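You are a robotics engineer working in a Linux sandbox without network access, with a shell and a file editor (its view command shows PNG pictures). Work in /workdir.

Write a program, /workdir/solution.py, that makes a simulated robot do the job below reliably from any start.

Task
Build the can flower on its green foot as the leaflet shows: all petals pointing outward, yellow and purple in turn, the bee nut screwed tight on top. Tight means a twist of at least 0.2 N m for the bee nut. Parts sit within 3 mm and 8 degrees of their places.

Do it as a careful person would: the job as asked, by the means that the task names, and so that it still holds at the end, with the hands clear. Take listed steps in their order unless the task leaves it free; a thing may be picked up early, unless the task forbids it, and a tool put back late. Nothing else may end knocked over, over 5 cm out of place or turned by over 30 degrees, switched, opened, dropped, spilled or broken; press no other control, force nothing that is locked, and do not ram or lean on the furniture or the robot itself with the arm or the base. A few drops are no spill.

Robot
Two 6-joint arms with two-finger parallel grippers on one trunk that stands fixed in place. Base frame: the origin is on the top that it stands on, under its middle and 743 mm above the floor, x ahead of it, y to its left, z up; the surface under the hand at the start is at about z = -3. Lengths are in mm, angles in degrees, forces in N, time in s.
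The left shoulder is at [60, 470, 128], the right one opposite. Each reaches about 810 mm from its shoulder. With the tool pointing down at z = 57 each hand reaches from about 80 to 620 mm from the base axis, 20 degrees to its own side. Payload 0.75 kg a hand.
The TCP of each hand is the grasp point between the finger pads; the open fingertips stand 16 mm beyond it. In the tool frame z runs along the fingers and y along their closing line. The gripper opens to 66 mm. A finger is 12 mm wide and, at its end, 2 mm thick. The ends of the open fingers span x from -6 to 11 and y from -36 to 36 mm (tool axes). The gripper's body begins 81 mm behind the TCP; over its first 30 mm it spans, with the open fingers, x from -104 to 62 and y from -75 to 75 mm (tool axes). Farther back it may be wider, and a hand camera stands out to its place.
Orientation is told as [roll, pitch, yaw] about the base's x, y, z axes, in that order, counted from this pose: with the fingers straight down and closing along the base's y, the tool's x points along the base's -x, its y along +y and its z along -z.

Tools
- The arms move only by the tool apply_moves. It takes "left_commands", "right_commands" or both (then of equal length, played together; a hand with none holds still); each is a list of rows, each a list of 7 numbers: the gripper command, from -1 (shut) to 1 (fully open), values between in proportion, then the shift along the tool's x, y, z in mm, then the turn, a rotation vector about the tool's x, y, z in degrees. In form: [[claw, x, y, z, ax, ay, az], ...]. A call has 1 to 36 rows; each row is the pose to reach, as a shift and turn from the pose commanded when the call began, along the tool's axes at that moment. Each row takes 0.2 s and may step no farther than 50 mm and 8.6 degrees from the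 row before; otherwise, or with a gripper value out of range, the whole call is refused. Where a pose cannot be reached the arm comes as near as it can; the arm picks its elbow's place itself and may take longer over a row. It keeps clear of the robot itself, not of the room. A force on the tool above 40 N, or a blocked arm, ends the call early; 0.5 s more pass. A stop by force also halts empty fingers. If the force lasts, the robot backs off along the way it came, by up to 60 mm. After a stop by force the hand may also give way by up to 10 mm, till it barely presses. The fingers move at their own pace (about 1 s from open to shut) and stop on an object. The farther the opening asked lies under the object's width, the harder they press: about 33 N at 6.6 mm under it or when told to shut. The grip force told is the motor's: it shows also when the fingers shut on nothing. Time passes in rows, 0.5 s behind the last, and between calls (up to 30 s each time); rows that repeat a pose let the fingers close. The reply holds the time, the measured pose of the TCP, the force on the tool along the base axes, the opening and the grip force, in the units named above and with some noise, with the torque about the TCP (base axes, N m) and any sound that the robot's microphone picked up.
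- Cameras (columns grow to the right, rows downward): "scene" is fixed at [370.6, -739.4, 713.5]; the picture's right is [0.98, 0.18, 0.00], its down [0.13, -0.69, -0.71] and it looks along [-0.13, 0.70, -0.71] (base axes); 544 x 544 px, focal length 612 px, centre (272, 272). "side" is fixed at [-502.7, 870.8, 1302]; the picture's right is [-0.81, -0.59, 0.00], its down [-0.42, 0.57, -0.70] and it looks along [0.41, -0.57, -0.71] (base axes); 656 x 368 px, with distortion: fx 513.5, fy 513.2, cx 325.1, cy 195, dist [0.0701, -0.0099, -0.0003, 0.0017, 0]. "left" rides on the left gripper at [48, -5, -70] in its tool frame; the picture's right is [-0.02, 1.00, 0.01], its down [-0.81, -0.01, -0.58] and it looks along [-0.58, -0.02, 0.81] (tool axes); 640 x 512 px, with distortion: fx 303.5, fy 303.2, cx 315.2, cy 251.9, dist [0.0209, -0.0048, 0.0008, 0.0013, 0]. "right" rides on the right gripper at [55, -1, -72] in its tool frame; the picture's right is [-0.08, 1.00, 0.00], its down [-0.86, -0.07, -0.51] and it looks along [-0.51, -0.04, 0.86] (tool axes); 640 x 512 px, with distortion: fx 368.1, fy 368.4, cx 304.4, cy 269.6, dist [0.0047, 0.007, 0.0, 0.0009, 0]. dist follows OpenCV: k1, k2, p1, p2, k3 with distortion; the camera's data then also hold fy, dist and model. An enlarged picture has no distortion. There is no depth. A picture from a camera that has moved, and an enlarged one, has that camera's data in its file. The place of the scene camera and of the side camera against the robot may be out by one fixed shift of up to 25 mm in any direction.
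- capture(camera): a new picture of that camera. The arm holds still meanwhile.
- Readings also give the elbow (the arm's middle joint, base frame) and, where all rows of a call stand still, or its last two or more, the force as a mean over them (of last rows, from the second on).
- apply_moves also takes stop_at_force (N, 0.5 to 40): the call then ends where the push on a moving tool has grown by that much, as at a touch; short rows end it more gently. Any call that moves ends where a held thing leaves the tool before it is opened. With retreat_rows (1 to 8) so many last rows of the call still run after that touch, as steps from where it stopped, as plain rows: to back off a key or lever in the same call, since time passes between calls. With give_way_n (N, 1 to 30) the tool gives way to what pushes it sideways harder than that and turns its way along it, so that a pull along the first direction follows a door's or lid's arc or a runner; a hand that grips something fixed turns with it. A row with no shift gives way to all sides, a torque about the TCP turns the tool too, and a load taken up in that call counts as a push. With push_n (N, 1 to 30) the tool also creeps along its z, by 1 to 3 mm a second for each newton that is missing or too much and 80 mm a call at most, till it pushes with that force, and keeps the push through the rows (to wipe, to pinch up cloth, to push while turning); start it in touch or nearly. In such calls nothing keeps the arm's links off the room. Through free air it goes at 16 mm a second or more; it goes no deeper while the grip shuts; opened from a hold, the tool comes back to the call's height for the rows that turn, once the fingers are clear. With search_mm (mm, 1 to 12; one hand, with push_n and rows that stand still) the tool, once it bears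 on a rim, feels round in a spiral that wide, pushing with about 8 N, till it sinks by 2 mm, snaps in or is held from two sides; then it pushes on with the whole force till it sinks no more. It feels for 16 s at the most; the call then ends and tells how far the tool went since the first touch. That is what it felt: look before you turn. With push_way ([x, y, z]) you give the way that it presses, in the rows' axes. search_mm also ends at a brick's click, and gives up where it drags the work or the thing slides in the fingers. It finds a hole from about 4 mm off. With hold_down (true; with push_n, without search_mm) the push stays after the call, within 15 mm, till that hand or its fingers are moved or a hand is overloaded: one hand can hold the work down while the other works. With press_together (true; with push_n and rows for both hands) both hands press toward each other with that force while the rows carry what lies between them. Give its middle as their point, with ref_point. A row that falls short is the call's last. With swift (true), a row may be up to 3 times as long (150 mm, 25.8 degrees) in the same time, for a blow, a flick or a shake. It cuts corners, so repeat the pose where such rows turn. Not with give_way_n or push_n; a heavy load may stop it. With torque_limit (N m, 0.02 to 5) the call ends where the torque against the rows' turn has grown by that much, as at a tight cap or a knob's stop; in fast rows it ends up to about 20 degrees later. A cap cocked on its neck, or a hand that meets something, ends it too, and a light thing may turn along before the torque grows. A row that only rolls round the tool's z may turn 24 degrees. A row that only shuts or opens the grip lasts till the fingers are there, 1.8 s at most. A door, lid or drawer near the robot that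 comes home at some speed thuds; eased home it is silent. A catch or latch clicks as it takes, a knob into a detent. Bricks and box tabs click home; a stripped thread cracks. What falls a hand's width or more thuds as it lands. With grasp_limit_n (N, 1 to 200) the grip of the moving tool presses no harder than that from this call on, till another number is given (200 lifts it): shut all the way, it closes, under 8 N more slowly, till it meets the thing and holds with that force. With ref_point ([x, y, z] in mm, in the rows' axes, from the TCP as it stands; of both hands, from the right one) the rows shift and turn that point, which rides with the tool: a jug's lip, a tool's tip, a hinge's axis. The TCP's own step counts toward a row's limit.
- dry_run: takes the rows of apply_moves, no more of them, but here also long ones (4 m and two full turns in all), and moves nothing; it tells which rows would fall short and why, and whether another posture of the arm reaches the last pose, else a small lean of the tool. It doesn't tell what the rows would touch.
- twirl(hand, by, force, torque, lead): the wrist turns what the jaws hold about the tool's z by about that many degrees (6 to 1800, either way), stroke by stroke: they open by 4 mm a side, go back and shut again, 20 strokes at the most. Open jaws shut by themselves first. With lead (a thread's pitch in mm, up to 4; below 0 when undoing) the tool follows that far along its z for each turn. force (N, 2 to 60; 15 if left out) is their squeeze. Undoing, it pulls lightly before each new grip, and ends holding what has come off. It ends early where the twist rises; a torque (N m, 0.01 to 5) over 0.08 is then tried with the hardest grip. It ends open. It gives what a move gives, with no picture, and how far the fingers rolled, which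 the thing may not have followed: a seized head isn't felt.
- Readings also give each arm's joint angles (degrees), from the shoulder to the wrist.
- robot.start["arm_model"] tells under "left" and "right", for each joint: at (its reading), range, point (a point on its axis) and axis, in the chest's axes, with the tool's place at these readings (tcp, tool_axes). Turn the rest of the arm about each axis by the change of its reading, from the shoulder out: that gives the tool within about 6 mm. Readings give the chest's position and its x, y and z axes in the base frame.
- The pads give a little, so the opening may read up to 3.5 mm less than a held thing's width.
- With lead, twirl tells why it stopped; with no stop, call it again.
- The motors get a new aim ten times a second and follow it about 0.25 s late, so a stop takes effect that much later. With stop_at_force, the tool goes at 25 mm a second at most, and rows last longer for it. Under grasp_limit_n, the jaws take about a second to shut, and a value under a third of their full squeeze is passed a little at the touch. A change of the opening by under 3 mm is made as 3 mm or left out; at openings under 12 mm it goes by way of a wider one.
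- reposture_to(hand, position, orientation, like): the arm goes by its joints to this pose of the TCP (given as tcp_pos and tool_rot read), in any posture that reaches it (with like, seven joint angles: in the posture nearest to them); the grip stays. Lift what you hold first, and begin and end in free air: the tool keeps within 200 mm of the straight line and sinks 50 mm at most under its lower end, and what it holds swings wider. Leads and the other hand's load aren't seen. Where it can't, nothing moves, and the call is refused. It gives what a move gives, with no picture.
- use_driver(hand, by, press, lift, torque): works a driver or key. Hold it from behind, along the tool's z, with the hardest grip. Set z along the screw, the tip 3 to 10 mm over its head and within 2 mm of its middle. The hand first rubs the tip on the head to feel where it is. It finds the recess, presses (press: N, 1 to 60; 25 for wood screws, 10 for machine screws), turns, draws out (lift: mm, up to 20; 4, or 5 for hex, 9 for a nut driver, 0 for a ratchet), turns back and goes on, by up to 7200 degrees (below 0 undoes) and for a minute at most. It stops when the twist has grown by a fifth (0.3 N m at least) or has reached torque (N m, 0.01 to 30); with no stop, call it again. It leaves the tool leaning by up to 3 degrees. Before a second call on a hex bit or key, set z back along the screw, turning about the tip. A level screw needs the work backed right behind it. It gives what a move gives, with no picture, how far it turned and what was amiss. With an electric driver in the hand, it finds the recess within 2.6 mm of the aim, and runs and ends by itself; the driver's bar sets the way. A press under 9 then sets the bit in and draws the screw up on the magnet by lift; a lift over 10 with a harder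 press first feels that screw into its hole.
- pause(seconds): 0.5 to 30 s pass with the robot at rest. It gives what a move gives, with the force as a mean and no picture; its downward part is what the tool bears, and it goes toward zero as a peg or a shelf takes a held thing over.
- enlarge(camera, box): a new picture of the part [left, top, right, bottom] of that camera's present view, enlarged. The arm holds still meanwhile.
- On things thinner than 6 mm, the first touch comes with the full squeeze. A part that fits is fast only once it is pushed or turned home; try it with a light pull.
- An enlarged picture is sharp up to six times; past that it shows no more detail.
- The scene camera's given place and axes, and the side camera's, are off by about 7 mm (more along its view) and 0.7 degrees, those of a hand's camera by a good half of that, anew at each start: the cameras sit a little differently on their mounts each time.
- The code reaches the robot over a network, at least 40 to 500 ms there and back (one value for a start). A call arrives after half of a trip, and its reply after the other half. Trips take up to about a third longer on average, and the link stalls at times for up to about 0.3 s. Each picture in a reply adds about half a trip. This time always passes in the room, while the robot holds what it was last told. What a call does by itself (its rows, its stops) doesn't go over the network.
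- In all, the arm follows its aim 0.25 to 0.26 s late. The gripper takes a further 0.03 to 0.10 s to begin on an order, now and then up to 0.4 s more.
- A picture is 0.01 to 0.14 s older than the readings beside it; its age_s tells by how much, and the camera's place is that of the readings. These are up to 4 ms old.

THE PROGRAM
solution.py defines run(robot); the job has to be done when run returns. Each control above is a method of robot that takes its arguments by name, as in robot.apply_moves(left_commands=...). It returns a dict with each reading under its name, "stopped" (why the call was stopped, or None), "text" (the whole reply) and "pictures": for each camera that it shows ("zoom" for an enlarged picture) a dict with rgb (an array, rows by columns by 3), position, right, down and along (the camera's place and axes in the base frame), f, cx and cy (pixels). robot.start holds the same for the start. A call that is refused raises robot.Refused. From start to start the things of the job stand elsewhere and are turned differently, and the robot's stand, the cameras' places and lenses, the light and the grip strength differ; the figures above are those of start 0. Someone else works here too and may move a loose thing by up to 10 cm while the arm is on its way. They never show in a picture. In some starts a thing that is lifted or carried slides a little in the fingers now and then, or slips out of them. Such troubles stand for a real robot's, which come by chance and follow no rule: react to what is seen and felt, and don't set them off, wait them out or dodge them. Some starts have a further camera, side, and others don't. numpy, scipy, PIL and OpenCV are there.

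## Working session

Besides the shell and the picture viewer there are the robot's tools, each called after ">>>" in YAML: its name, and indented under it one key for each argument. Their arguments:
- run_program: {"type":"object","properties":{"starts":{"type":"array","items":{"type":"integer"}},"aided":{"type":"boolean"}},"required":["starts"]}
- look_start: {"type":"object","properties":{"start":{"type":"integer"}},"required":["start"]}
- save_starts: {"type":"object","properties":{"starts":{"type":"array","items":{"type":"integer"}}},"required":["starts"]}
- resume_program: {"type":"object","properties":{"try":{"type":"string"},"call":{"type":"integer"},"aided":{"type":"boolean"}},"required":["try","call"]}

Start 0 reads:
t: 0.0
left_tcp_pos: [343.4, 77.2, 210.1]
left_tool_rot: [0.9, 0.6, -0.4]
left_ft_force: [0.4, 0.3, -1.5]
left_ft_torque: [-0.03, 0.0, -0.02]
left_finger_gap: 66.0
left_gripper_force: 0.1
left_joint angles: [54.2, 27.4, 0.0, 54.3, 0.0, 99.3, 53.8]
left_elbow: [171.9, 315.1, 366.8]
right_tcp_pos: [314.7, -275.6, 304.2]
right_tool_rot: [-0.4, 0.6, 0.0]
right_ft_force: [0.0, 0.1, -1.0]
right_ft_torque: [0.0, -0.05, 0.0]
right_finger_gap: 66.0
right_gripper_force: 0.0
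right_joint angles: [37.3, -5.2, 0.0, 81.4, 0.1, 104.6, 37.3]
right_elbow: [85.0, -451.0, 432.1]
chest position: [-0.2, -0.0, 128.0]
chest axes: [[1.0, 0.0, 0.0], [0.0, 1.0, 0.0], [0.0, 0.0, 1.0]]
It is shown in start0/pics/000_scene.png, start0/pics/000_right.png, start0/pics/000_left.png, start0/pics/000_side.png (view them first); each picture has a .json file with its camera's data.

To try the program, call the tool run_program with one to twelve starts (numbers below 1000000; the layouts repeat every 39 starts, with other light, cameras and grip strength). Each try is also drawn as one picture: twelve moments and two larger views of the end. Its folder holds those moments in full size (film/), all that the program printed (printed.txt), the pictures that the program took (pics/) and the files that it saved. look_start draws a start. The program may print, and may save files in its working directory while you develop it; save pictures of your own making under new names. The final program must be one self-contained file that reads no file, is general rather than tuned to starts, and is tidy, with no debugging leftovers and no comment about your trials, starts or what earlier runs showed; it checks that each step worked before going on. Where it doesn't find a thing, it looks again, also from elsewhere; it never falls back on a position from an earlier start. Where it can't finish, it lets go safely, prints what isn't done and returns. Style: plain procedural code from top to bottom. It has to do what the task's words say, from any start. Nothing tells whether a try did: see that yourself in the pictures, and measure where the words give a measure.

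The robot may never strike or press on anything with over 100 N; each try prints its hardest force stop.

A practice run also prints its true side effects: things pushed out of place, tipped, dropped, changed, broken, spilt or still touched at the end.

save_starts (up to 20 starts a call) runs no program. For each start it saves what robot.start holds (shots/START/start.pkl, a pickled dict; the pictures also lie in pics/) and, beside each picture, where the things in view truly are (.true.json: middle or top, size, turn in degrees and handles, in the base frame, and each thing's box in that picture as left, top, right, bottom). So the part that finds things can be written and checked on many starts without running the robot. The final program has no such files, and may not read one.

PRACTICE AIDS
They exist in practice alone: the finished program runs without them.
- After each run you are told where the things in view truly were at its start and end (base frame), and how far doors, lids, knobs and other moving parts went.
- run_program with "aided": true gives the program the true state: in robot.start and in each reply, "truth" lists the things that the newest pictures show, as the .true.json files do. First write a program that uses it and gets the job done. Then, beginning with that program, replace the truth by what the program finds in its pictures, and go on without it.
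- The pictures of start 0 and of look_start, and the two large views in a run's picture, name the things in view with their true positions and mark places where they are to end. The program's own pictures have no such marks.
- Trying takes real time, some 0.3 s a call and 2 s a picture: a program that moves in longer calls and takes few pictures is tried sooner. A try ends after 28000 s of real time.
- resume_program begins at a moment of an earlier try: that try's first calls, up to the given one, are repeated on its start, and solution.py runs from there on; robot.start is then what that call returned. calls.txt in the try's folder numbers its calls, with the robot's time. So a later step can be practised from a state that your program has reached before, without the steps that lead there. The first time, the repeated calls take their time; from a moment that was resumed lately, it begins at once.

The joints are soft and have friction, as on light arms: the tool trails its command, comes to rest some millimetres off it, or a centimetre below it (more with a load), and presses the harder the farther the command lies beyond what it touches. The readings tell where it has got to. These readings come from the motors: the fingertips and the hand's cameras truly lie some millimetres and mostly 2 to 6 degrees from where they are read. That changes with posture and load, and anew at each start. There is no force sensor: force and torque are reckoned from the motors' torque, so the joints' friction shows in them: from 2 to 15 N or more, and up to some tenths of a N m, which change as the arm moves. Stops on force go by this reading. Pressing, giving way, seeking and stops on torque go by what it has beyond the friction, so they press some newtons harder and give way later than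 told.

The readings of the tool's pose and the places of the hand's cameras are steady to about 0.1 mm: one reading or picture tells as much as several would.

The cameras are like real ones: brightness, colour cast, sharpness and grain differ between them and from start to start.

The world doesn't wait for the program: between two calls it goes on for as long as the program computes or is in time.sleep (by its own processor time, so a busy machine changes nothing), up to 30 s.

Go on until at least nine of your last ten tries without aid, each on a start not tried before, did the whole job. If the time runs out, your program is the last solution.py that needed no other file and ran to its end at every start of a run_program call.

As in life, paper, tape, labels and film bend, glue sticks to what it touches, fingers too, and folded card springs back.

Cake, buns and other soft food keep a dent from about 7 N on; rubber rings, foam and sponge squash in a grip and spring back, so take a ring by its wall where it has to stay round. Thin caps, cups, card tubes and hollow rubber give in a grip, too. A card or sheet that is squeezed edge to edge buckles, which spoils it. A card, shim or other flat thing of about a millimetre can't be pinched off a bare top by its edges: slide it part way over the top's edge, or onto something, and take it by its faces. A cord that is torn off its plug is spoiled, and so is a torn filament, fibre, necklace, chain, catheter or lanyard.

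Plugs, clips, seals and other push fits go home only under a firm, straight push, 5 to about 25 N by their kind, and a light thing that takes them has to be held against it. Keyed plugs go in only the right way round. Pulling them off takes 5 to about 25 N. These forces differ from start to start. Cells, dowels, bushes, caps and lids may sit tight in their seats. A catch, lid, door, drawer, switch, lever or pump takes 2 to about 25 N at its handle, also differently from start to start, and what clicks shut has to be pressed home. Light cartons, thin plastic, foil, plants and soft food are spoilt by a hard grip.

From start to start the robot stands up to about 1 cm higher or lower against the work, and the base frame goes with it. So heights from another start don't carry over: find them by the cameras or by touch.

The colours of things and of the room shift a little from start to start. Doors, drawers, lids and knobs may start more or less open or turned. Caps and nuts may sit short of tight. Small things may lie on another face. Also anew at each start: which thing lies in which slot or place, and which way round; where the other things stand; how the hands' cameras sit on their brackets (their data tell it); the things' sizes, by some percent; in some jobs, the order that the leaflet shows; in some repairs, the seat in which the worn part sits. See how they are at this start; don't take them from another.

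```bash
cd /workdir && ls -laR . | head -50 && cat start0/pics/*.json && nproc && free -g && python3 -c "import cv2, scipy, numpy; print(cv2.__version__, scipy.__version__, numpy.__version__)"; pip list 2>/dev/null
```

```text
.:
total 16
drwxr-xr-x  4 agent agent 4096 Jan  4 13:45 .
drwxr-xr-x 22 root  root  4096 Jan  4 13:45 ..
drwxr-xr-x  2 agent agent 4096 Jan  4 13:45 pics
drwxr-xr-x  3 agent agent 4096 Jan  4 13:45 start0

./pics:
total 8
drwxr-xr-x 2 agent agent 4096 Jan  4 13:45 .
drwxr-xr-x 4 agent agent 4096 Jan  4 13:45 ..

./start0:
total 12
drwxr-xr-x 3 agent agent 4096 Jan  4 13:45 .
drwxr-xr-x 4 agent agent 4096 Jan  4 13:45 ..
drwxr-xr-x 2 agent agent 4096 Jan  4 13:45 pics

./start0/pics:
total 1696
drwxr-xr-x 2 agent agent   4096 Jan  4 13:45 .
drwxr-xr-x 3 agent agent   4096 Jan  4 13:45 ..
-rw-r--r-- 1 agent agent    271 Jan  1  1970 000_left.json
-rw-r--r-- 1 agent agent 425841 Jan  1  1970 000_left.png
-rw-r--r-- 1 agent agent    270 Jan  1  1970 000_right.json
-rw-r--r-- 1 agent agent 452647 Jan  1  1970 000_right.png
-rw-r--r-- 1 agent agent    193 Jan  1  1970 000_scene.json
-rw-r--r-- 1 agent agent 499269 Jan  1  1970 000_scene.png
-rw-r--r-- 1 agent agent    276 Jan  1  1970 000_side.json
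-rw-r--r-- 1 agent agent 328387 Jan  1  1970 000_side.png
{"position": [296.2, 70.0, 280.7], "right": [0.0223, 0.9997, 0.0057], "down": [0.8198, -0.0215, 0.5723], "along": [0.5723, -0.0081, -0.82], "f": 303.5, "cx": 315.2, "cy": 251.9, "fy": 303.2, "dist": [0.0209, -0.0048, 0.0008, 0.0013, 0], "model": "radial", "age_s": 0.022}{"position": [261.1, -275.9, 378.3], "right": [0.0792, 0.9968, -0.0117], "down": [0.864, -0.0627, 0.4997], "along": [0.4974, -0.0497, -0.8661], "f": 368.1, "cx": 304.4, "cy": 269.6, "fy": 368.4, "dist": [0.0047, 0.007, 0.0, 0.0009, 0], "model": "radial", "age_s": 0.021}{"position": [370.6, -739.4, 713.5], "right": [0.9831, 0.1833, 0.0], "down": [0.1293, -0.6933, -0.7089], "along": [-0.13, 0.6969, -0.7053], "f": 612.5, "cx": 272.0, "cy": 272.0, "age_s": 0.058}{"position": [-502.7, 870.8, 1302.0], "right": [-0.8078, -0.5894, 0.0], "down": [-0.4191, 0.5743, -0.7032], "along": [0.4145, -0.5681, -0.711], "f": 513.5, "cx": 325.1, "cy": 195.0, "fy": 513.2, "dist": [0.0701, -0.0099, -0.0003, 0.0017, 0], "model": "radial", "age_s": 0.084}2
               total        used        free      shared  buff/cache   available
Mem:               3           0           3           0           0           3
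Swap:              0           0           0
4.12.0 1.16.1 2.3.5
```

View /workdir/start0/pics/000_scene.png

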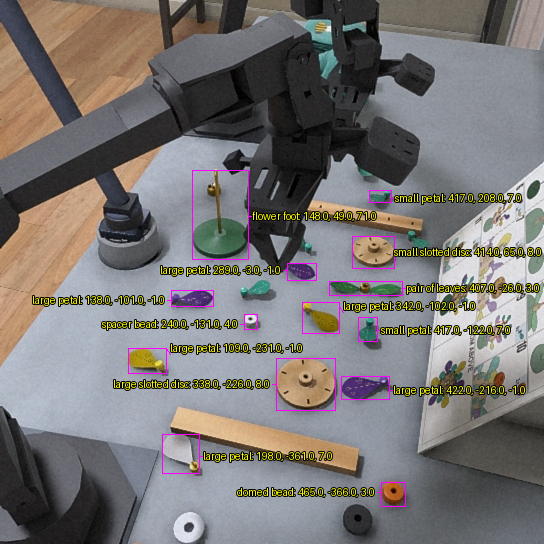

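View /workdir/start0/pics/000_right.png

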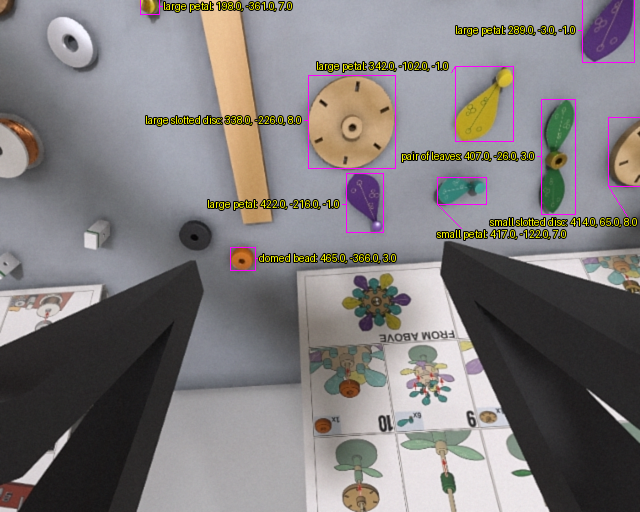

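View /workdir/start0/pics/000_left.png

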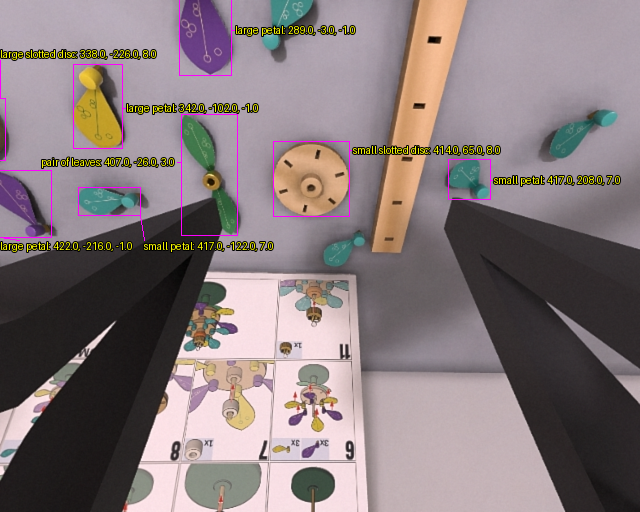

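View /workdir/start0/pics/000_side.png

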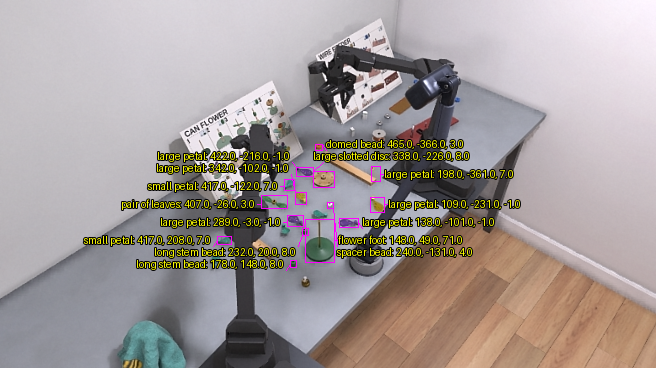

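>>> save_starts:
  starts: [0,1,2,3,4,5,6,7,8,9,10,11]

```text
shots/0: start.pkl, pics/000_scene.true.json, pics/000_right.true.json, pics/000_left.true.json, pics/000_side.true.json
shots/1: start.pkl, pics/000_scene.true.json, pics/000_right.true.json, pics/000_left.true.json, pics/000_side.true.json
shots/2: start.pkl, pics/000_scene.true.json, pics/000_right.true.json, pics/000_left.true.json, pics/000_side.true.json
shots/3: start.pkl, pics/000_scene.true.json, pics/000_right.true.json, pics/000_left.true.json, pics/000_side.true.json
shots/4: start.pkl, pics/000_scene.true.json, pics/000_right.true.json, pics/000_left.true.json, pics/000_side.true.json
shots/5: start.pkl, pics/000_scene.true.json, pics/000_right.true.json, pics/000_left.true.json, pics/000_side.true.json
shots/6: start.pkl, pics/000_scene.true.json, pics/000_right.true.json, pics/000_left.true.json, pics/000_side.true.json
shots/7: start.pkl, pics/000_scene.true.json, pics/000_right.true.json, pics/000_left.true.json, pics/000_side.true.json
shots/8: start.pkl, pics/000_scene.true.json, pics/000_right.true.json, pics/000_left.true.json, pics/000_side.true.json
shots/9: start.pkl, pics/000_scene.true.json, pics/000_right.true.json, pics/000_left.true.json, pics/000_side.true.json
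shots/10: start.pkl, pics/000_scene.true.json, pics/000_right.true.json, pics/000_left.true.json, pics/000_side.true.json
shots/11: start.pkl, pics/000_scene.true.json, pics/000_right.true.json, pics/000_left.true.json, pics/000_side.true.json
```

>>> look_start:
  start: 1

```text
t: 0.0
left_tcp_pos: [324.0, 263.0, 214.0]
left_tool_rot: [0.4, 0.7, -0.4]
left_ft_force: [-0.1, 1.3, -0.1]
left_ft_torque: [0.03, -0.02, 0.0]
left_finger_gap: 66.0
left_gripper_force: 0.0
left_joint angles: [38.0, -3.9, 0.0, 97.3, 0.2, 87.5, 37.6]
left_elbow: [91.0, 446.1, 431.0]
right_tcp_pos: [349.6, -43.6, 211.6]
right_tool_rot: [-0.9, 0.6, -0.1]
right_ft_force: [-2.2, -2.7, -1.0]
right_ft_torque: [0.07, -0.04, -0.01]
right_finger_gap: 66.0
right_gripper_force: 0.0
right_joint angles: [55.8, 37.8, 0.0, 36.2, 0.0, 107.1, 55.8]
right_elbow: [190.1, -279.1, 329.2]
chest position: [0.0, -0.0, 128.1]
chest axes: [[1.0, -0.0003, 0.0], [0.0003, 1.0, 0.0], [0.0, 0.0, 1.0]]
pictures: runs/002_start1/pics/000_scene.png, runs/002_start1/pics/000_right.png, runs/002_start1/pics/000_left.png, runs/002_start1/pics/000_side.png
```

```bash
cd /workdir && cat shots/0/pics/000_scene.true.json; echo; cat shots/0/pics/000_side.true.json | head -c 3000; python3 -c "
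import pickle
d=pickle.load(open('shots/0/start.pkl','rb'))
for k,v in d.items():
    if k!='pictures': print(k, v)
for k,v in d['pictures'].items(): print(k, {a:(b if a!='rgb' else b.shape) for a,b in v.items()})
"
```

```text
{"time_s": 0.0, "things": [{"name": "flower foot", "centre": [148.0, 49.0, 71.0], "size": [97.0, 97.0, 149.0], "yaw": 98.0, "tilt": 0, "foot_top_z": [-3.0, 145.0], "box": [192, 170, 248, 259]}, {"name": "long stem bead", "centre": [232.0, 20.0, 8.0], "size": [18.0, 18.0, 21.0], "yaw": -172.0, "tilt": 0, "foot_top_z": [-3.0, 18.0]}, {"name": "pair of leaves", "centre": [407.0, -26.0, 3.0], "size": [117.0, 23.0, 12.0], "yaw": 6.0, "tilt": 0, "foot_top_z": [-3.0, 9.0], "box": [329, 281, 402, 295]}, {"name": "long stem bead", "centre": [178.0, 148.0, 8.0], "size": [18.0, 18.0, 21.0], "yaw": 109.0, "tilt": 0, "foot_top_z": [-3.0, 18.0]}, {"name": "large slotted disc", "centre": [338.0, -226.0, 8.0], "size": [82.0, 82.0, 21.0], "yaw": -75.0, "tilt": 0, "foot_top_z": [-3.0, 18.0], "box": [276, 358, 335, 410]}, {"name": "spacer bead", "centre": [240.0, -131.0, 4.0], "size": [19.0, 19.0, 14.0], "yaw": -59.0, "tilt": 0, "foot_top_z": [-3.0, 11.0], "box": [244, 314, 257, 329]}, {"name": "small slotted disc", "centre": [414.0, 65.0, 8.0], "size": [70.0, 70.0, 21.0], "yaw": -76.0, "tilt": 0, "foot_top_z": [-3.0, 18.0], "box": [352, 236, 394, 268]}, {"name": "domed bead", "centre": [465.0, -366.0, 3.0], "size": [27.0, 27.0, 12.0], "yaw": 26.0, "tilt": 0, "foot_top_z": [-3.0, 9.0], "box": [381, 482, 405, 506]}, {"name": "large petal", "centre": [342.0, -102.0, -1.0], "size": [66.0, 36.0, 25.0], "yaw": -27.0, "tilt": 23, "foot_top_z": [-26.0, 23.0], "box": [302, 302, 339, 333]}, {"name": "large petal", "centre": [289.0, -3.0, -1.0], "size": [66.0, 36.0, 25.0], "yaw":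 -7.0, "tilt": 23, "foot_top_z": [-26.0, 23.0], "box": [287, 263, 316, 280]}, {"name": "large petal", "centre": [198.0, -361.0, 7.0], "size": [66.0, 36.0, 25.0], "yaw": 141.0, "tilt": 175, "foot_top_z": [-9.0, 22.0], "box": [162, 434, 199, 473]}, {"name": "large petal", "centre": [138.0, -101.0, -1.0], "size": [66.0, 36.0, 25.0], "yaw": 26.0, "tilt": 23, "foot_top_z": [-26.0, 23.0], "box": [171, 290, 213, 306]}, {"name": "large petal", "centre": [109.0, -231.0, -1.0], "size": [66.0, 36.0, 25.0], "yaw": 157.0, "tilt": 23, "foot_top_z": [-26.0, 23.0], "box": [128, 348, 166, 373]}, {"name": "large petal", "centre": [422.0, -216.0, -1.0], "size": [66.0, 36.0, 25.0], "yaw": -163.0, "tilt": 23, "foot_top_z": [-26.0, 23.0], "box": [341, 376, 389, 399]}, {"name": "small petal", "centre": [417.0, 208.0, 7.0], "size": [49.0, 28.0, 21.0], "yaw": -133.0, "tilt": 0, "foot_top_z": [-3.0, 18.0], "box": [369, 190, 391, 202]}, {"name": "small petal", "centre": [417.0, -122.0, 7.0], "size": [49.0, 28.0, 21.0], "yaw": -94.0, "tilt": 0, "foot_top_z": [-3.0, 18.0], "box": [358, 317, 377, 341]}]}
{"time_s": 0.0, "things": [{"name": "flower foot", "centre": [148.0, 49.0, 71.0], "size": [97.0, 97.0, 149.0], "yaw": 98.0, "tilt": 0, "foot_top_z": [-3.0, 145.0], "box": [305, 219, 334, 262]}, {"name": "long stem bead", "centre": [232.0, 20.0, 8.0], "size": [18.0, 18.0, 21.0], "yaw": -172.0, "tilt": 0, "foot_top_z": [-3.0, 18.0], "box": [302, 228, 308, 235]}, {"name": "pair of leaves", "centre": [407.0, -26.0, 3.0], "size": [117.0, 23.0, 12.0], "yaw": 6.0, "tilt": 0, "foot_top_z": [-3.0, 9.0], "box": [261, 195, 287, 208]}, {"name": "long stem bead", "centre": [178.0, 148.0, 8.0], "size": [18.0, 18.0, 21.0], "yaw": 109.0, "tilt": 0, "foot_top_z": [-3.0, 18.0], "box": [290, 260, 296, 267]}, {"name": "large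 slotted disc", "centre": [338.0, -226.0, 8.0], "size": [82.0, 82.0, 21.0], "yaw": -75.0, "tilt": 0, "foot_top_z": [-3.0, 18.0], "box": [313, 171, 334, 187]}, {"name": "spacer bead", "centre": [240.0, -131.0, 4.0], "size": [19.0, 19.0, 14.0], "yaw": -59.0, "tilt": 0, "foot_top_z": [-3.0, 11.0], "box": [327, 202, 333, 208]}, {"name": "small slotted disc", "centre": [414.0, 65.0, 8.0], "size": [70.0, 70.0, 21.0], "yaw": -76.0, "tilt": 0, "foot_top_z": [-3.0, 18.0]}, {"name": "domed bead", "centre": [465.0, -366.0, 3.0], "size": [27.0, 27.0, 12.0], "yaw": 26.0, "tilt": 0, "foot_top_z": [-3.0, 9.0], "box": [315, 144, 322, 150]}, {"name": "large petal", "centre": [342.0, -102.0, -1.0], "size": [66.0, 36.0, 25.0], "yaw": -27.0, "tilt": 23, "foot_top_z": [-26.0, 23.0], "box": [295, 192, 306, 204]}, {"name": "large petal", "centre": [289.0, -3.0, -1.0], "size": [66.0, 36.0, 25.0], "yaw": -7.0, "tilt": 23, "foot_top_z": [-26.0, 23.0], "box": [287, 215, 303, 226]}, {"name": "large petal", "centre": [198.0, -361.0, 7.0], "size": [66.0, 36.0, 25.0], "yaw": 141.0, "tilt": 175, "foot_top_z": [-9.0, 22.0], "box": [371, 166, 380, 181]}, {"name": "large petal", "centre": [138.0, -101.0, -1.0], "size": [66.0, 36.0, 25.0], "yaw": 26.0, "tilt": 23, "foot_top_z": [-26.0, 23.0], "box": [339, 218, 358, 227]}, {"name": "large petal", "centre": [109.0, -231.0, -1.0], "size": [66.0, 36.0, 25.0], "yaw": 157.0, "tilt": 23, "foot_top_z": [-26.0, 23.0], "box": [370, 197, 384, 212]}, {"name": "large petal", "centre": [422.0, -216.0, -1.0], "size": [66.0, 36.0, 25.0], "yaw": -163.0, "tilt": 23, "foot_top_z": [-26.0, 23.0], "box": [296, 167, 313, 176]}, {"name": "small petal", "centre": [417.0, 208.0, 7.0], "size": [49.0, 28.0, 21.0], "yaw": -133.0, "tilt": 0, "foot_top_z": [-3.0, 18.0], "box": [217, 236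, 231, 244]}, {"name": "small petal", "centre": [417.0, -122.0, 7.0], "size": [49.0, 28.0, 21.0], "yaw": -94.0, "tilt": 0, "foot_top_z": [-3.0, 18.0], "box": [284, 179, 294, 190]}]}stopped None
text t: 0.0
left_tcp_pos: [343.4, 77.2, 210.1]
left_tool_rot: [0.9, 0.6, -0.4]
left_ft_force: [0.4, 0.3, -1.5]
left_ft_torque: [-0.03, 0.0, -0.02]
left_finger_gap: 66.0
left_gripper_force: 0.1
left_joint angles: [54.2, 27.4, 0.0, 54.3, 0.0, 99.3, 53.8]
left_elbow: [171.9, 315.1, 366.8]
right_tcp_pos: [314.7, -275.6, 304.2]
right_tool_rot: [-0.4, 0.6, 0.0]
right_ft_force: [0.0, 0.1, -1.0]
right_ft_torque: [0.0, -0.05, 0.0]
right_finger_gap: 66.0
right_gripper_force: 0.0
right_joint angles: [37.3, -5.2, 0.0, 81.4, 0.1, 104.6, 37.3]
right_elbow: [85.0, -451.0, 432.1]
chest position: [-0.2, -0.0, 128.0]
chest axes: [[1.0, 0.0, 0.0], [0.0, 1.0, 0.0], [0.0, 0.0, 1.0]]
t 0.0
left_tcp_pos [343.4, 77.2, 210.1]
left_tool_rot [0.9, 0.6, -0.4]
left_ft_force [0.4, 0.3, -1.5]
left_ft_torque [-0.03, 0.0, -0.02]
left_finger_gap 66.0
left_gripper_force 0.1
left_joint angles [54.2, 27.4, 0.0, 54.3, 0.0, 99.3, 53.8]
left_elbow [171.9, 315.1, 366.8]
right_tcp_pos [314.7, -275.6, 304.2]
right_tool_rot [-0.4, 0.6, 0.0]
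right_ft_force [0.0, 0.1, -1.0]
right_ft_torque [0.0, -0.05, 0.0]
right_finger_gap 66.0
right_gripper_force 0.0
right_joint angles [37.3, -5.2, 0.0, 81.4, 0.1, 104.6, 37.3]
right_elbow [85.0, -451.0, 432.1]
chest position [-0.2, -0.0, 128.0]
chest axes [[1.0, 0.0, 0.0], [0.0, 1.0, 0.0], [0.0, 0.0, 1.0]]
arm_model {'left': {'at': [54.21, 27.42, 0.0, 54.35, -0.01, 99.31, 53.8], 'range': [[-175.0, 175.0], [-104.0, 70.0], [0.0, 0.0], [2.0, 178.0], [-175.0, 175.0], [-105.0, 126.0], [-175.0, 175.0]], 'point': [[60.0, 470.0, -48.0], [60.0, 470.0, 0.0], [60.0, 470.0, 0.0], [171.7, 315.0, 238.9], [287.5, 154.5, 267.5], [345.3, 74.2, 281.8], [344.2, 75.8, 177.1]], 'axis': [[0.0, 0.0, -1.0], [0.8112, 0.5848, 0.0], [0.0, 0.0, 0.0], [0.8112, 0.5848, 0.0], [-0.5788, 0.8028, -0.1431], [0.8112, 0.5848, 0.0002], [0.0108, -0.0154, 0.9998]], 'slides': [False, False, False, False, False, False, False], 'tcp': [343.3, 77.3, 82.1], 'tool_axes': [[-0.9999, 0.0063, 0.0101], [0.0065, 0.9999, 0.0153], [-0.01, 0.0154, -0.9998]]}, 'right': {'at': [37.34, -5.23, 0.0, 81.4, 0.05, 104.64, 37.27], 'range': [[-175.0, 175.0], [-104.0, 70.0], [0.0, 0.0], [2.0, 178.0], [-175.0, 175.0], [-105.0, 126.0], [-175.0, 175.0]], 'point': [[60.0, -470.0, -48.0], [60.0, -470.0, 0.0], [60.0, -470.0, 0.0], [85.4, -450.6, 304.2], [239.8, -332.8, 352.0], [317.0, -273.9, 375.9], [315.8, -274.7, 271.2]], 'axis': [[0.0, 0.0, 1.0], [-0.6066, 0.795, 0.0], [0.0, 0.0, 0.0], [-0.6066, 0.795, 0.0], [0.772, 0.589, 0.239], [-0.6068, 0.7949, 0.0009], [-0.0117, -0.0078, -0.9999]], 'slides': [False, False, False, False, False, False, False], 'tcp': [314.7, -275.5, 176.2], 'tool_axes': [[-0.9999, -0.0006, 0.0109], [-0.0007, 1.0, -0.0078], [-0.0109, -0.0078, -0.9999]]}}
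scene {'position': array([ 370.6, -739.4,  713.5]), 'right': array([0.9831, 0.1833, 0.    ]), 'down': array([ 0.1293, -0.6933, -0.7089]), 'along': array([-0.13  ,  0.6969, -0.7053]), 'f': 612.5, 'cx': 272.0, 'cy': 272.0, 'age_s': 0.058, 'rgb': (544, 544, 3)}
right {'position': array([ 261.1, -275.9,  378.3]), 'right': array([ 0.0792,  0.9968, -0.0117]), 'down': array([ 0.864 , -0.0627,  0.4997]), 'along': array([ 0.4974, -0.0497, -0.8661]), 'f': 368.1, 'cx': 304.4, 'cy': 269.6, 'fy': 368.4, 'dist': array([0.0047, 0.007 , 0.    , 0.0009, 0.    ]), 'model': 'radial', 'age_s': 0.021, 'rgb': (512, 640, 3)}
left {'position': array([296.2,  70. , 280.7]), 'right': array([0.0223, 0.9997, 0.0057]), 'down': array([ 0.8198, -0.0215,  0.5723]), 'along': array([ 0.5723, -0.0081, -0.82  ]), 'f': 303.5, 'cx': 315.2, 'cy': 251.9, 'fy': 303.2, 'dist': array([ 0.0209, -0.0048,  0.0008,  0.0013,  0.    ]), 'model': 'radial', 'age_s': 0.022, 'rgb': (512, 640, 3)}
side {'position': array([-502.7,  870.8, 1302. ]), 'right': array([-0.8078, -0.5894,  0.    ]), 'down': array([-0.4191,  0.5743, -0.7032]), 'along': array([ 0.4145, -0.5681, -0.711 ]), 'f': 513.5, 'cx': 325.1, 'cy': 195.0, 'fy': 513.2, 'dist': array([ 0.0701, -0.0099, -0.0003,  0.0017,  0.    ]), 'model': 'radial', 'age_s': 0.084, 'rgb': (368, 656, 3)}
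```

View /workdir/runs/002_start1/pics/000_scene.png

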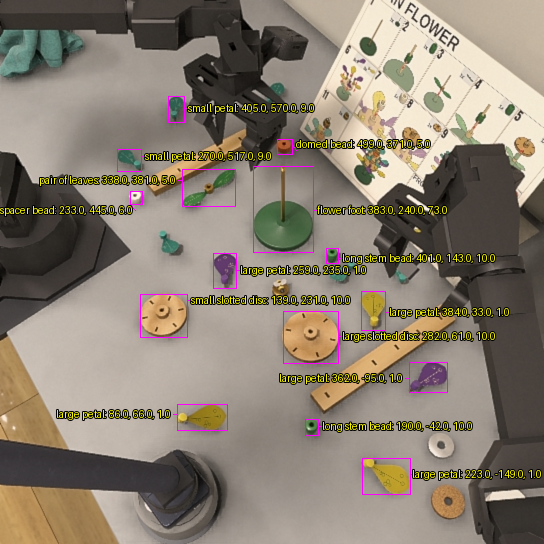

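View /workdir/runs/002_start1/pics/000_right.png

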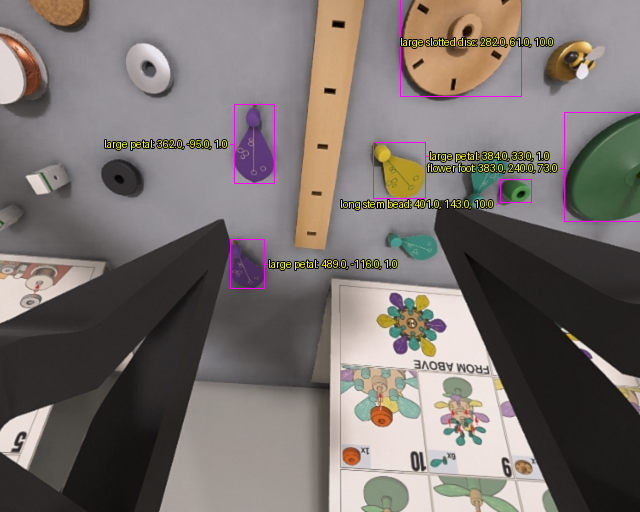

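>>> save_starts:
  starts: [12,13,14,15,16,17,18,19,20,21,22,23,24,25,26,27,28,29,30,31]

```text
shots/12: start.pkl, pics/000_scene.true.json, pics/000_right.true.json, pics/000_left.true.json, pics/000_side.true.json
shots/13: start.pkl, pics/000_scene.true.json, pics/000_right.true.json, pics/000_left.true.json, pics/000_side.true.json
shots/14: start.pkl, pics/000_scene.true.json, pics/000_right.true.json, pics/000_left.true.json, pics/000_side.true.json
shots/15: start.pkl, pics/000_scene.true.json, pics/000_right.true.json, pics/000_left.true.json, pics/000_side.true.json
shots/16: start.pkl, pics/000_scene.true.json, pics/000_right.true.json, pics/000_left.true.json, pics/000_side.true.json
shots/17: start.pkl, pics/000_scene.true.json, pics/000_right.true.json, pics/000_left.true.json, pics/000_side.true.json
shots/18: start.pkl, pics/000_scene.true.json, pics/000_right.true.json, pics/000_left.true.json, pics/000_side.true.json
shots/19: start.pkl, pics/000_scene.true.json, pics/000_right.true.json, pics/000_left.true.json, pics/000_side.true.json
shots/20: start.pkl, pics/000_scene.true.json, pics/000_right.true.json, pics/000_left.true.json, pics/000_side.true.json
shots/21: start.pkl, pics/000_scene.true.json, pics/000_right.true.json, pics/000_left.true.json, pics/000_side.true.json
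shots/22: start.pkl, pics/000_scene.true.json, pics/000_right.true.json, pics/000_left.true.json, pics/000_side.true.json
shots/23: start.pkl, pics/000_scene.true.json, pics/000_right.true.json, pics/000_left.true.json, pics/000_side.true.json
shots/24: start.pkl, pics/000_scene.true.json, pics/000_right.true.json, pics/000_left.true.json, pics/000_side.true.json
shots/25: start.pkl, pics/000_scene.true.json, pics/000_right.true.json, pics/000_left.true.json, pics/000_side.true.json
shots/26: start.pkl, pics/000_scene.true.json, pics/000_right.true.json, pics/000_left.true.json, pics/000_side.true.json
shots/27: start.pkl, pics/000_scene.true.json, pics/000_right.true.json, pics/000_left.true.json, pics/000_side.true.json
shots/28: start.pkl, pics/000_scene.true.json, pics/000_right.true.json, pics/000_left.true.json, pics/000_side.true.json
shots/29: start.pkl, pics/000_scene.true.json, pics/000_right.true.json, pics/000_left.true.json, pics/000_side.true.json
shots/30: start.pkl, pics/000_scene.true.json, pics/000_right.true.json, pics/000_left.true.json, pics/000_side.true.json
shots/31: start.pkl, pics/000_scene.true.json, pics/000_right.true.json, pics/000_left.true.json, pics/000_side.true.json
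```

>>> save_starts:
  starts: [32,33,34,35,36,37,38,39,40,41]

```text
shots/32: start.pkl, pics/000_scene.true.json, pics/000_right.true.json, pics/000_left.true.json, pics/000_side.true.json
shots/33: start.pkl, pics/000_scene.true.json, pics/000_right.true.json, pics/000_left.true.json, pics/000_side.true.json
shots/34: start.pkl, pics/000_scene.true.json, pics/000_right.true.json, pics/000_left.true.json, pics/000_side.true.json
shots/35: start.pkl, pics/000_scene.true.json, pics/000_right.true.json, pics/000_left.true.json, pics/000_side.true.json
shots/36: start.pkl, pics/000_scene.true.json, pics/000_right.true.json, pics/000_left.true.json, pics/000_side.true.json
shots/37: start.pkl, pics/000_scene.true.json, pics/000_right.true.json, pics/000_left.true.json, pics/000_side.true.json
shots/38: start.pkl, pics/000_scene.true.json, pics/000_right.true.json, pics/000_left.true.json, pics/000_side.true.json
shots/39: start.pkl, pics/000_scene.true.json, pics/000_right.true.json, pics/000_left.true.json, pics/000_side.true.json
shots/40: start.pkl, pics/000_scene.true.json, pics/000_right.true.json, pics/000_left.true.json, pics/000_side.true.json
shots/41: start.pkl, pics/000_scene.true.json, pics/000_right.true.json, pics/000_left.true.json, pics/000_side.true.json
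```

```bash
cd /workdir && mkdir -p dev view && cat > dev/mont.py <<'E'
import cv2, numpy as np, sys
def mont(ims, cols, out=None, labels=None, size=None):
    ims=[cv2.imread(i) if isinstance(i,str) else i.copy() for i in ims]
    if size: ims=[cv2.resize(i,(size,int(i.shape[0]*size/i.shape[1])),interpolation=cv2.INTER_AREA if size<i.shape[1] else cv2.INTER_CUBIC) for i in ims]
    h=max(i.shape[0] for i in ims); w=max(i.shape[1] for i in ims)
    rows=(len(ims)+cols-1)//cols
    M=np.zeros((rows*h,cols*w,3),np.uint8)
    for k,i in enumerate(ims):
        if i.ndim==2: i=cv2.cvtColor(i,cv2.COLOR_GRAY2BGR)
        if labels:
            cv2.putText(i,str(labels[k]),(4,16),0,0.5,(0,0,0),3); cv2.putText(i,str(labels[k]),(4,16),0,0.5,(0,255,255),1)
        M[k//cols*h:k//cols*h+i.shape[0],k%cols*w:k%cols*w+i.shape[1]]=i
    if out: cv2.imwrite(out,M)
    return M
if __name__=='__main__':
    out=sys.argv[1]; cols=int(sys.argv[2]); size=int(sys.argv[3]); f=sys.argv[4:]
    mont(f,cols,out,[x.split('/')[-1] for x in f],size or None)
E
python3 - <<'E'
import sys; sys.path.insert(0,'dev')
from mont import *
import pickle
for b in range(5):
    ks=list(range(b*9,min(b*9+9,42)))
    ims=[pickle.load(open(f'shots/{k}/start.pkl','rb'))['pictures']['scene']['rgb'][:,:,::-1] for k in ks]
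    mont(ims,3,f'view/scenes{b}.png',ks)
import json
for k in range(42):
    d=pickle.load(open(f'shots/{k}/start.pkl','rb'))
    print(k, {c:(p['rgb'].shape[:2],round(p['f'])) for c,p in d['pictures'].items()}, d['pictures']['scene']['position'], d['pictures']['side']['position'] if 'side' in d['pictures'] else None, d['left_tcp_pos'], d['right_tcp_pos'])
E
```

```text
0 {'scene': ((544, 544), 612), 'right': ((512, 640), 368), 'left': ((512, 640), 304), 'side': ((368, 656), 514)} [ 370.6 -739.4  713.5] [-502.7  870.8 1302. ] [343.4, 77.2, 210.1] [314.7, -275.6, 304.2]
1 {'scene': ((544, 544), 644), 'right': ((512, 640), 315), 'left': ((512, 640), 317), 'side': ((368, 656), 494)} [ -16.2 -233.8  843.6] [-175.8  273.5 1285.6] [324.0, 263.0, 214.0] [349.6, -43.6, 211.6]
2 {'scene': ((544, 544), 697), 'right': ((512, 640), 349), 'left': ((512, 640), 307), 'side': ((368, 656), 411)} [482.6 724.7 735.6] [ -24.7 -136.1 1004.5] [290.7, 202.0, 294.8] [346.4, -67.0, 210.2]
3 {'scene': ((544, 544), 540), 'right': ((512, 640), 342), 'left': ((512, 640), 322), 'side': ((368, 656), 484)} [-199.3 -536.5  694.4] [ 639.5 1020.1  893. ] [339.3, 244.0, 214.2] [344.5, -77.6, 233.4]
4 {'scene': ((544, 544), 621), 'right': ((512, 640), 301), 'left': ((512, 640), 308), 'side': ((368, 656), 434)} [-202.1  608.2  667. ] [-167.9 -575.9  668.5] [359.6, 211.1, 205.9] [347.7, -57.3, 204.1]
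5 {'scene': ((544, 544), 747), 'right': ((512, 640), 310), 'left': ((512, 640), 349), 'side': ((368, 656), 489)} [ 535.3  881.5 1037.9] [-147.3  769.9 1038. ] [328.2, 127.6, 213.2] [315.2, -158.0, 239.5]
6 {'scene': ((544, 544), 747), 'right': ((512, 640), 317), 'left': ((512, 640), 404), 'side': ((368, 656), 359)} [-408.8  870.1 1382.4] [535.7 516.  822.1] [304.3, 179.8, 271.9] [329.2, -126.0, 211.2]
7 {'scene': ((544, 544), 619), 'right': ((512, 640), 367), 'left': ((512, 640), 324), 'side': ((368, 656), 449)} [ 355.4 -787.4  619.2] [205.  700.9 619.9] [349.0, 45.4, 209.9] [275.9, -221.6, 316.9]
8 {'scene': ((544, 544), 456), 'right': ((512, 640), 343), 'left': ((512, 640), 371), 'side': ((368, 656), 413)} [-351.2  530.8  717.7] [ 447.9 -708.3  716.7] [283.8, 211.0, 293.2] [280.4, -62.6, 239.1]
9 {'scene': ((544, 544), 675), 'right': ((512, 640), 302), 'left': ((512, 640), 328), 'side': ((368, 656), 411)} [-292.3  707.2 1060.5] [-252.8 -378.2  813.2] [331.4, 120.6, 262.3] [261.6, -121.0, 211.7]
10 {'scene': ((544, 544), 747), 'right': ((512, 640), 324), 'left': ((512, 640), 298), 'side': ((368, 656), 503)} [-434.   929.2 1447.2] [-155.5  528.3  876.6] [330.5, 121.1, 248.8] [314.5, -158.9, 236.6]
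11 {'scene': ((544, 544), 747), 'right': ((512, 640), 354), 'left': ((512, 640), 398), 'side': ((368, 656), 494)} [-464.6 -875.9 1398.2] [-118.3 -473.3  867.9] [287.9, 2.3, 207.9] [310.7, -280.1, 288.5]
12 {'scene': ((544, 544), 618), 'right': ((512, 640), 333), 'left': ((512, 640), 315), 'side': ((368, 656), 498)} [ -59.8 -469.6  801.3] [-414.   689.8  612.1] [421.7, 305.0, 213.6] [345.6, -67.8, 211.7]
13 {'scene': ((544, 544), 519), 'right': ((512, 640), 312), 'left': ((512, 640), 305), 'side': ((368, 656), 489)} [ 121.6 -286.1 1014.3] [-370.2 -802.3 1454.6] [333.0, 112.6, 206.9] [318.9, -151.0, 207.6]
14 {'scene': ((544, 544), 695), 'right': ((512, 640), 362), 'left': ((512, 640), 356), 'side': ((368, 656), 484)} [-283.9 -512.6  649.9] [636.8 871.5 987.6] [350.9, 225.7, 205.2] [339.1, -95.7, 203.9]
15 {'scene': ((544, 544), 621), 'right': ((512, 640), 308), 'left': ((512, 640), 304), 'side': ((368, 656), 494)} [458.4 753.5 600. ] [-150.6  709.  1102.5] [339.6, 92.3, 210.0] [356.2, -216.4, 211.4]
16 {'scene': ((544, 544), 681), 'right': ((512, 640), 345), 'left': ((512, 640), 300), 'side': ((368, 656), 473)} [480.3 732.2 711.1] [ -49.4   -5.4 1029.4] [274.4, 224.1, 327.2] [351.5, -32.2, 208.7]
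17 {'scene': ((544, 544), 747), 'right': ((512, 640), 325), 'left': ((512, 640), 303), 'side': ((368, 656), 514)} [ 326.2 1149.3  802.6] [-155.4 -629.5 1131.1] [318.7, 151.9, 259.1] [331.6, -118.5, 232.6]
18 {'scene': ((544, 544), 691), 'right': ((512, 640), 309), 'left': ((512, 640), 369), 'side': ((368, 656), 494)} [379.5 781.  707.7] [ -89.   201.  1044.4] [331.5, 119.4, 210.9] [317.8, -151.7, 211.2]
19 {'scene': ((544, 544), 747), 'right': ((512, 640), 341), 'left': ((512, 640), 359), 'side': ((368, 656), 503)} [ 547.7 1420.7 1005.9] [-289.8 -682.9 1068.8] [366.5, 198.2, 213.4] [334.9, -110.1, 212.0]
20 {'scene': ((544, 544), 624), 'right': ((512, 640), 377), 'left': ((512, 640), 314), 'side': ((368, 656), 462)} [ -38.4 -765.3 1113.7] [-94.6 715.4 863.8] [362.5, 275.7, 247.2] [351.3, -36.7, 208.7]
21 {'scene': ((544, 544), 604), 'right': ((512, 640), 335), 'left': ((512, 640), 314), 'side': ((368, 656), 503)} [ 465.7 -671.4  643.6] [-32.6 889.2 419. ] [349.9, 42.2, 209.3] [269.2, -229.6, 333.4]
22 {'scene': ((544, 544), 747), 'right': ((512, 640), 337), 'left': ((512, 640), 332), 'side': ((368, 656), 440)} [-322.7  890.8 1512.9] [-226.2 -514.7  734.9] [340.5, 242.7, 259.1] [348.7, -54.2, 210.9]
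23 {'scene': ((544, 544), 627), 'right': ((512, 640), 353), 'left': ((512, 640), 370), 'side': ((368, 656), 494)} [511.3 702.5 653.2] [-324.6 1078.5 1233.3] [351.0, 32.5, 211.4] [335.8, -248.1, 234.1]
24 {'scene': ((544, 544), 531), 'right': ((512, 640), 376), 'left': ((512, 640), 354), 'side': ((368, 656), 498)} [ 472.5 -689.9  803.3] [-194.3 -802.  1111.9] [346.4, 233.8, 257.4] [348.2, -57.0, 212.6]
25 {'scene': ((544, 544), 747), 'right': ((512, 640), 380), 'left': ((512, 640), 332), 'side': ((368, 656), 445)} [-321.2  661.2 1107.8] [ -97.5 -539.4  848.4] [327.6, 129.3, 236.2] [310.1, -167.4, 266.1]
26 {'scene': ((544, 544), 489), 'right': ((512, 640), 349), 'left': ((512, 640), 329), 'side': ((368, 656), 498)} [  71.1 -189.4 1098.3] [-320.1 -814.5 1056.6] [339.5, 91.5, 211.1] [301.8, -182.9, 243.4]
27 {'scene': ((544, 544), 619), 'right': ((512, 640), 308), 'left': ((512, 640), 322), 'side': ((368, 656), 514)} [ 370.3 -711.5  632.2] [-260.1  665.4  635.9] [344.8, 70.0, 210.4] [300.8, -184.9, 273.7]
28 {'scene': ((544, 544), 747), 'right': ((512, 640), 362), 'left': ((512, 640), 316), 'side': ((368, 656), 498)} [ 301.7 1050.7  816.6] [-504.4  839.4 1342.5] [327.6, 129.2, 206.6] [318.2, -151.9, 257.7]
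29 {'scene': ((544, 544), 674), 'right': ((512, 640), 331), 'left': ((512, 640), 370), 'side': ((368, 656), 438)} [ 520.1 -713.1  723.3] [  89.   -89.7 1064.3] [369.7, 192.8, 210.3] [330.0, -125.8, 210.6]
30 {'scene': ((544, 544), 702), 'right': ((512, 640), 312), 'left': ((512, 640), 319), 'side': ((368, 656), 503)} [565.8 695.6 649.1] [-175.5  969.3 1413.6] [349.2, 46.5, 209.6] [280.4, -214.9, 318.6]
31 {'scene': ((544, 544), 582), 'right': ((512, 640), 326), 'left': ((512, 640), 336), 'side': ((368, 656), 432)} [-325.   482.4  638.6] [ 545.8 -749.   637.4] [339.3, 93.8, 213.4] [292.0, -199.1, 300.2]
32 {'scene': ((544, 544), 575), 'right': ((512, 640), 328), 'left': ((512, 640), 359), 'side': ((368, 656), 410)} [-214.2  513.8  857.7] [ -11.7   15.4 1102.9] [368.3, 195.8, 209.0] [338.7, -97.9, 208.6]
33 {'scene': ((544, 544), 582), 'right': ((512, 640), 374), 'left': ((512, 640), 325), 'side': ((368, 656), 489)} [ 298.6 -791.1  661.6] [-146.9   95.5 1373.2] [313.6, 161.7, 256.3] [331.3, -119.2, 208.8]
34 {'scene': ((544, 544), 719), 'right': ((512, 640), 324), 'left': ((512, 640), 312), 'side': ((368, 656), 508)} [-289.  -725.6 1175.6] [-385.6  399.5  751.8] [339.9, 90.8, 211.8] [320.6, -145.2, 212.9]
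35 {'scene': ((544, 544), 747), 'right': ((512, 640), 326), 'left': ((512, 640), 344), 'side': ((368, 656), 508)} [231.2 810.5 664.9] [-128.7 -866.3  936.6] [305.5, 176.3, 259.9] [343.7, -76.0, 203.7]
36 {'scene': ((544, 544), 634), 'right': ((512, 640), 335), 'left': ((512, 640), 353), 'side': ((368, 656), 503)} [-219.2  633.4  716. ] [-569.7 1141.6 1141.6] [340.2, 88.6, 211.2] [298.8, -188.3, 290.2]
37 {'scene': ((544, 544), 690), 'right': ((512, 640), 305), 'left': ((512, 640), 353), 'side': ((368, 656), 503)} [512.5 767.6 629.4] [-366.8 -939.6 1307.9] [323.9, 139.8, 265.5] [325.0, -135.7, 208.8]
38 {'scene': ((544, 544), 683), 'right': ((512, 640), 321), 'left': ((512, 640), 321), 'side': ((368, 656), 482)} [ 41.9 986.4 641.4] [-187.7 -272.2  642.7] [268.8, 365.0, 332.2] [289.1, 12.6, 204.9]
39 {'scene': ((544, 544), 548), 'right': ((512, 640), 352), 'left': ((512, 640), 324), 'side': ((368, 656), 494)} [576.5 475.7 749. ] [-302.5  708.2  980.5] [286.4, 31.5, 262.2] [351.2, -316.5, 302.7]
40 {'scene': ((544, 544), 651), 'right': ((512, 640), 352), 'left': ((512, 640), 340), 'side': ((368, 656), 443)} [ 97.9 877.  671.9] [-229.6 -249.5  672.4] [399.6, 348.0, 240.6] [287.9, -14.9, 211.7]
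41 {'scene': ((544, 544), 747), 'right': ((512, 640), 352), 'left': ((512, 640), 349), 'side': ((368, 656), 368)} [-257.1 -497.7 1163.9] [587.3 486.9 884.5] [350.3, 227.5, 242.8] [348.9, -52.1, 209.9]
```

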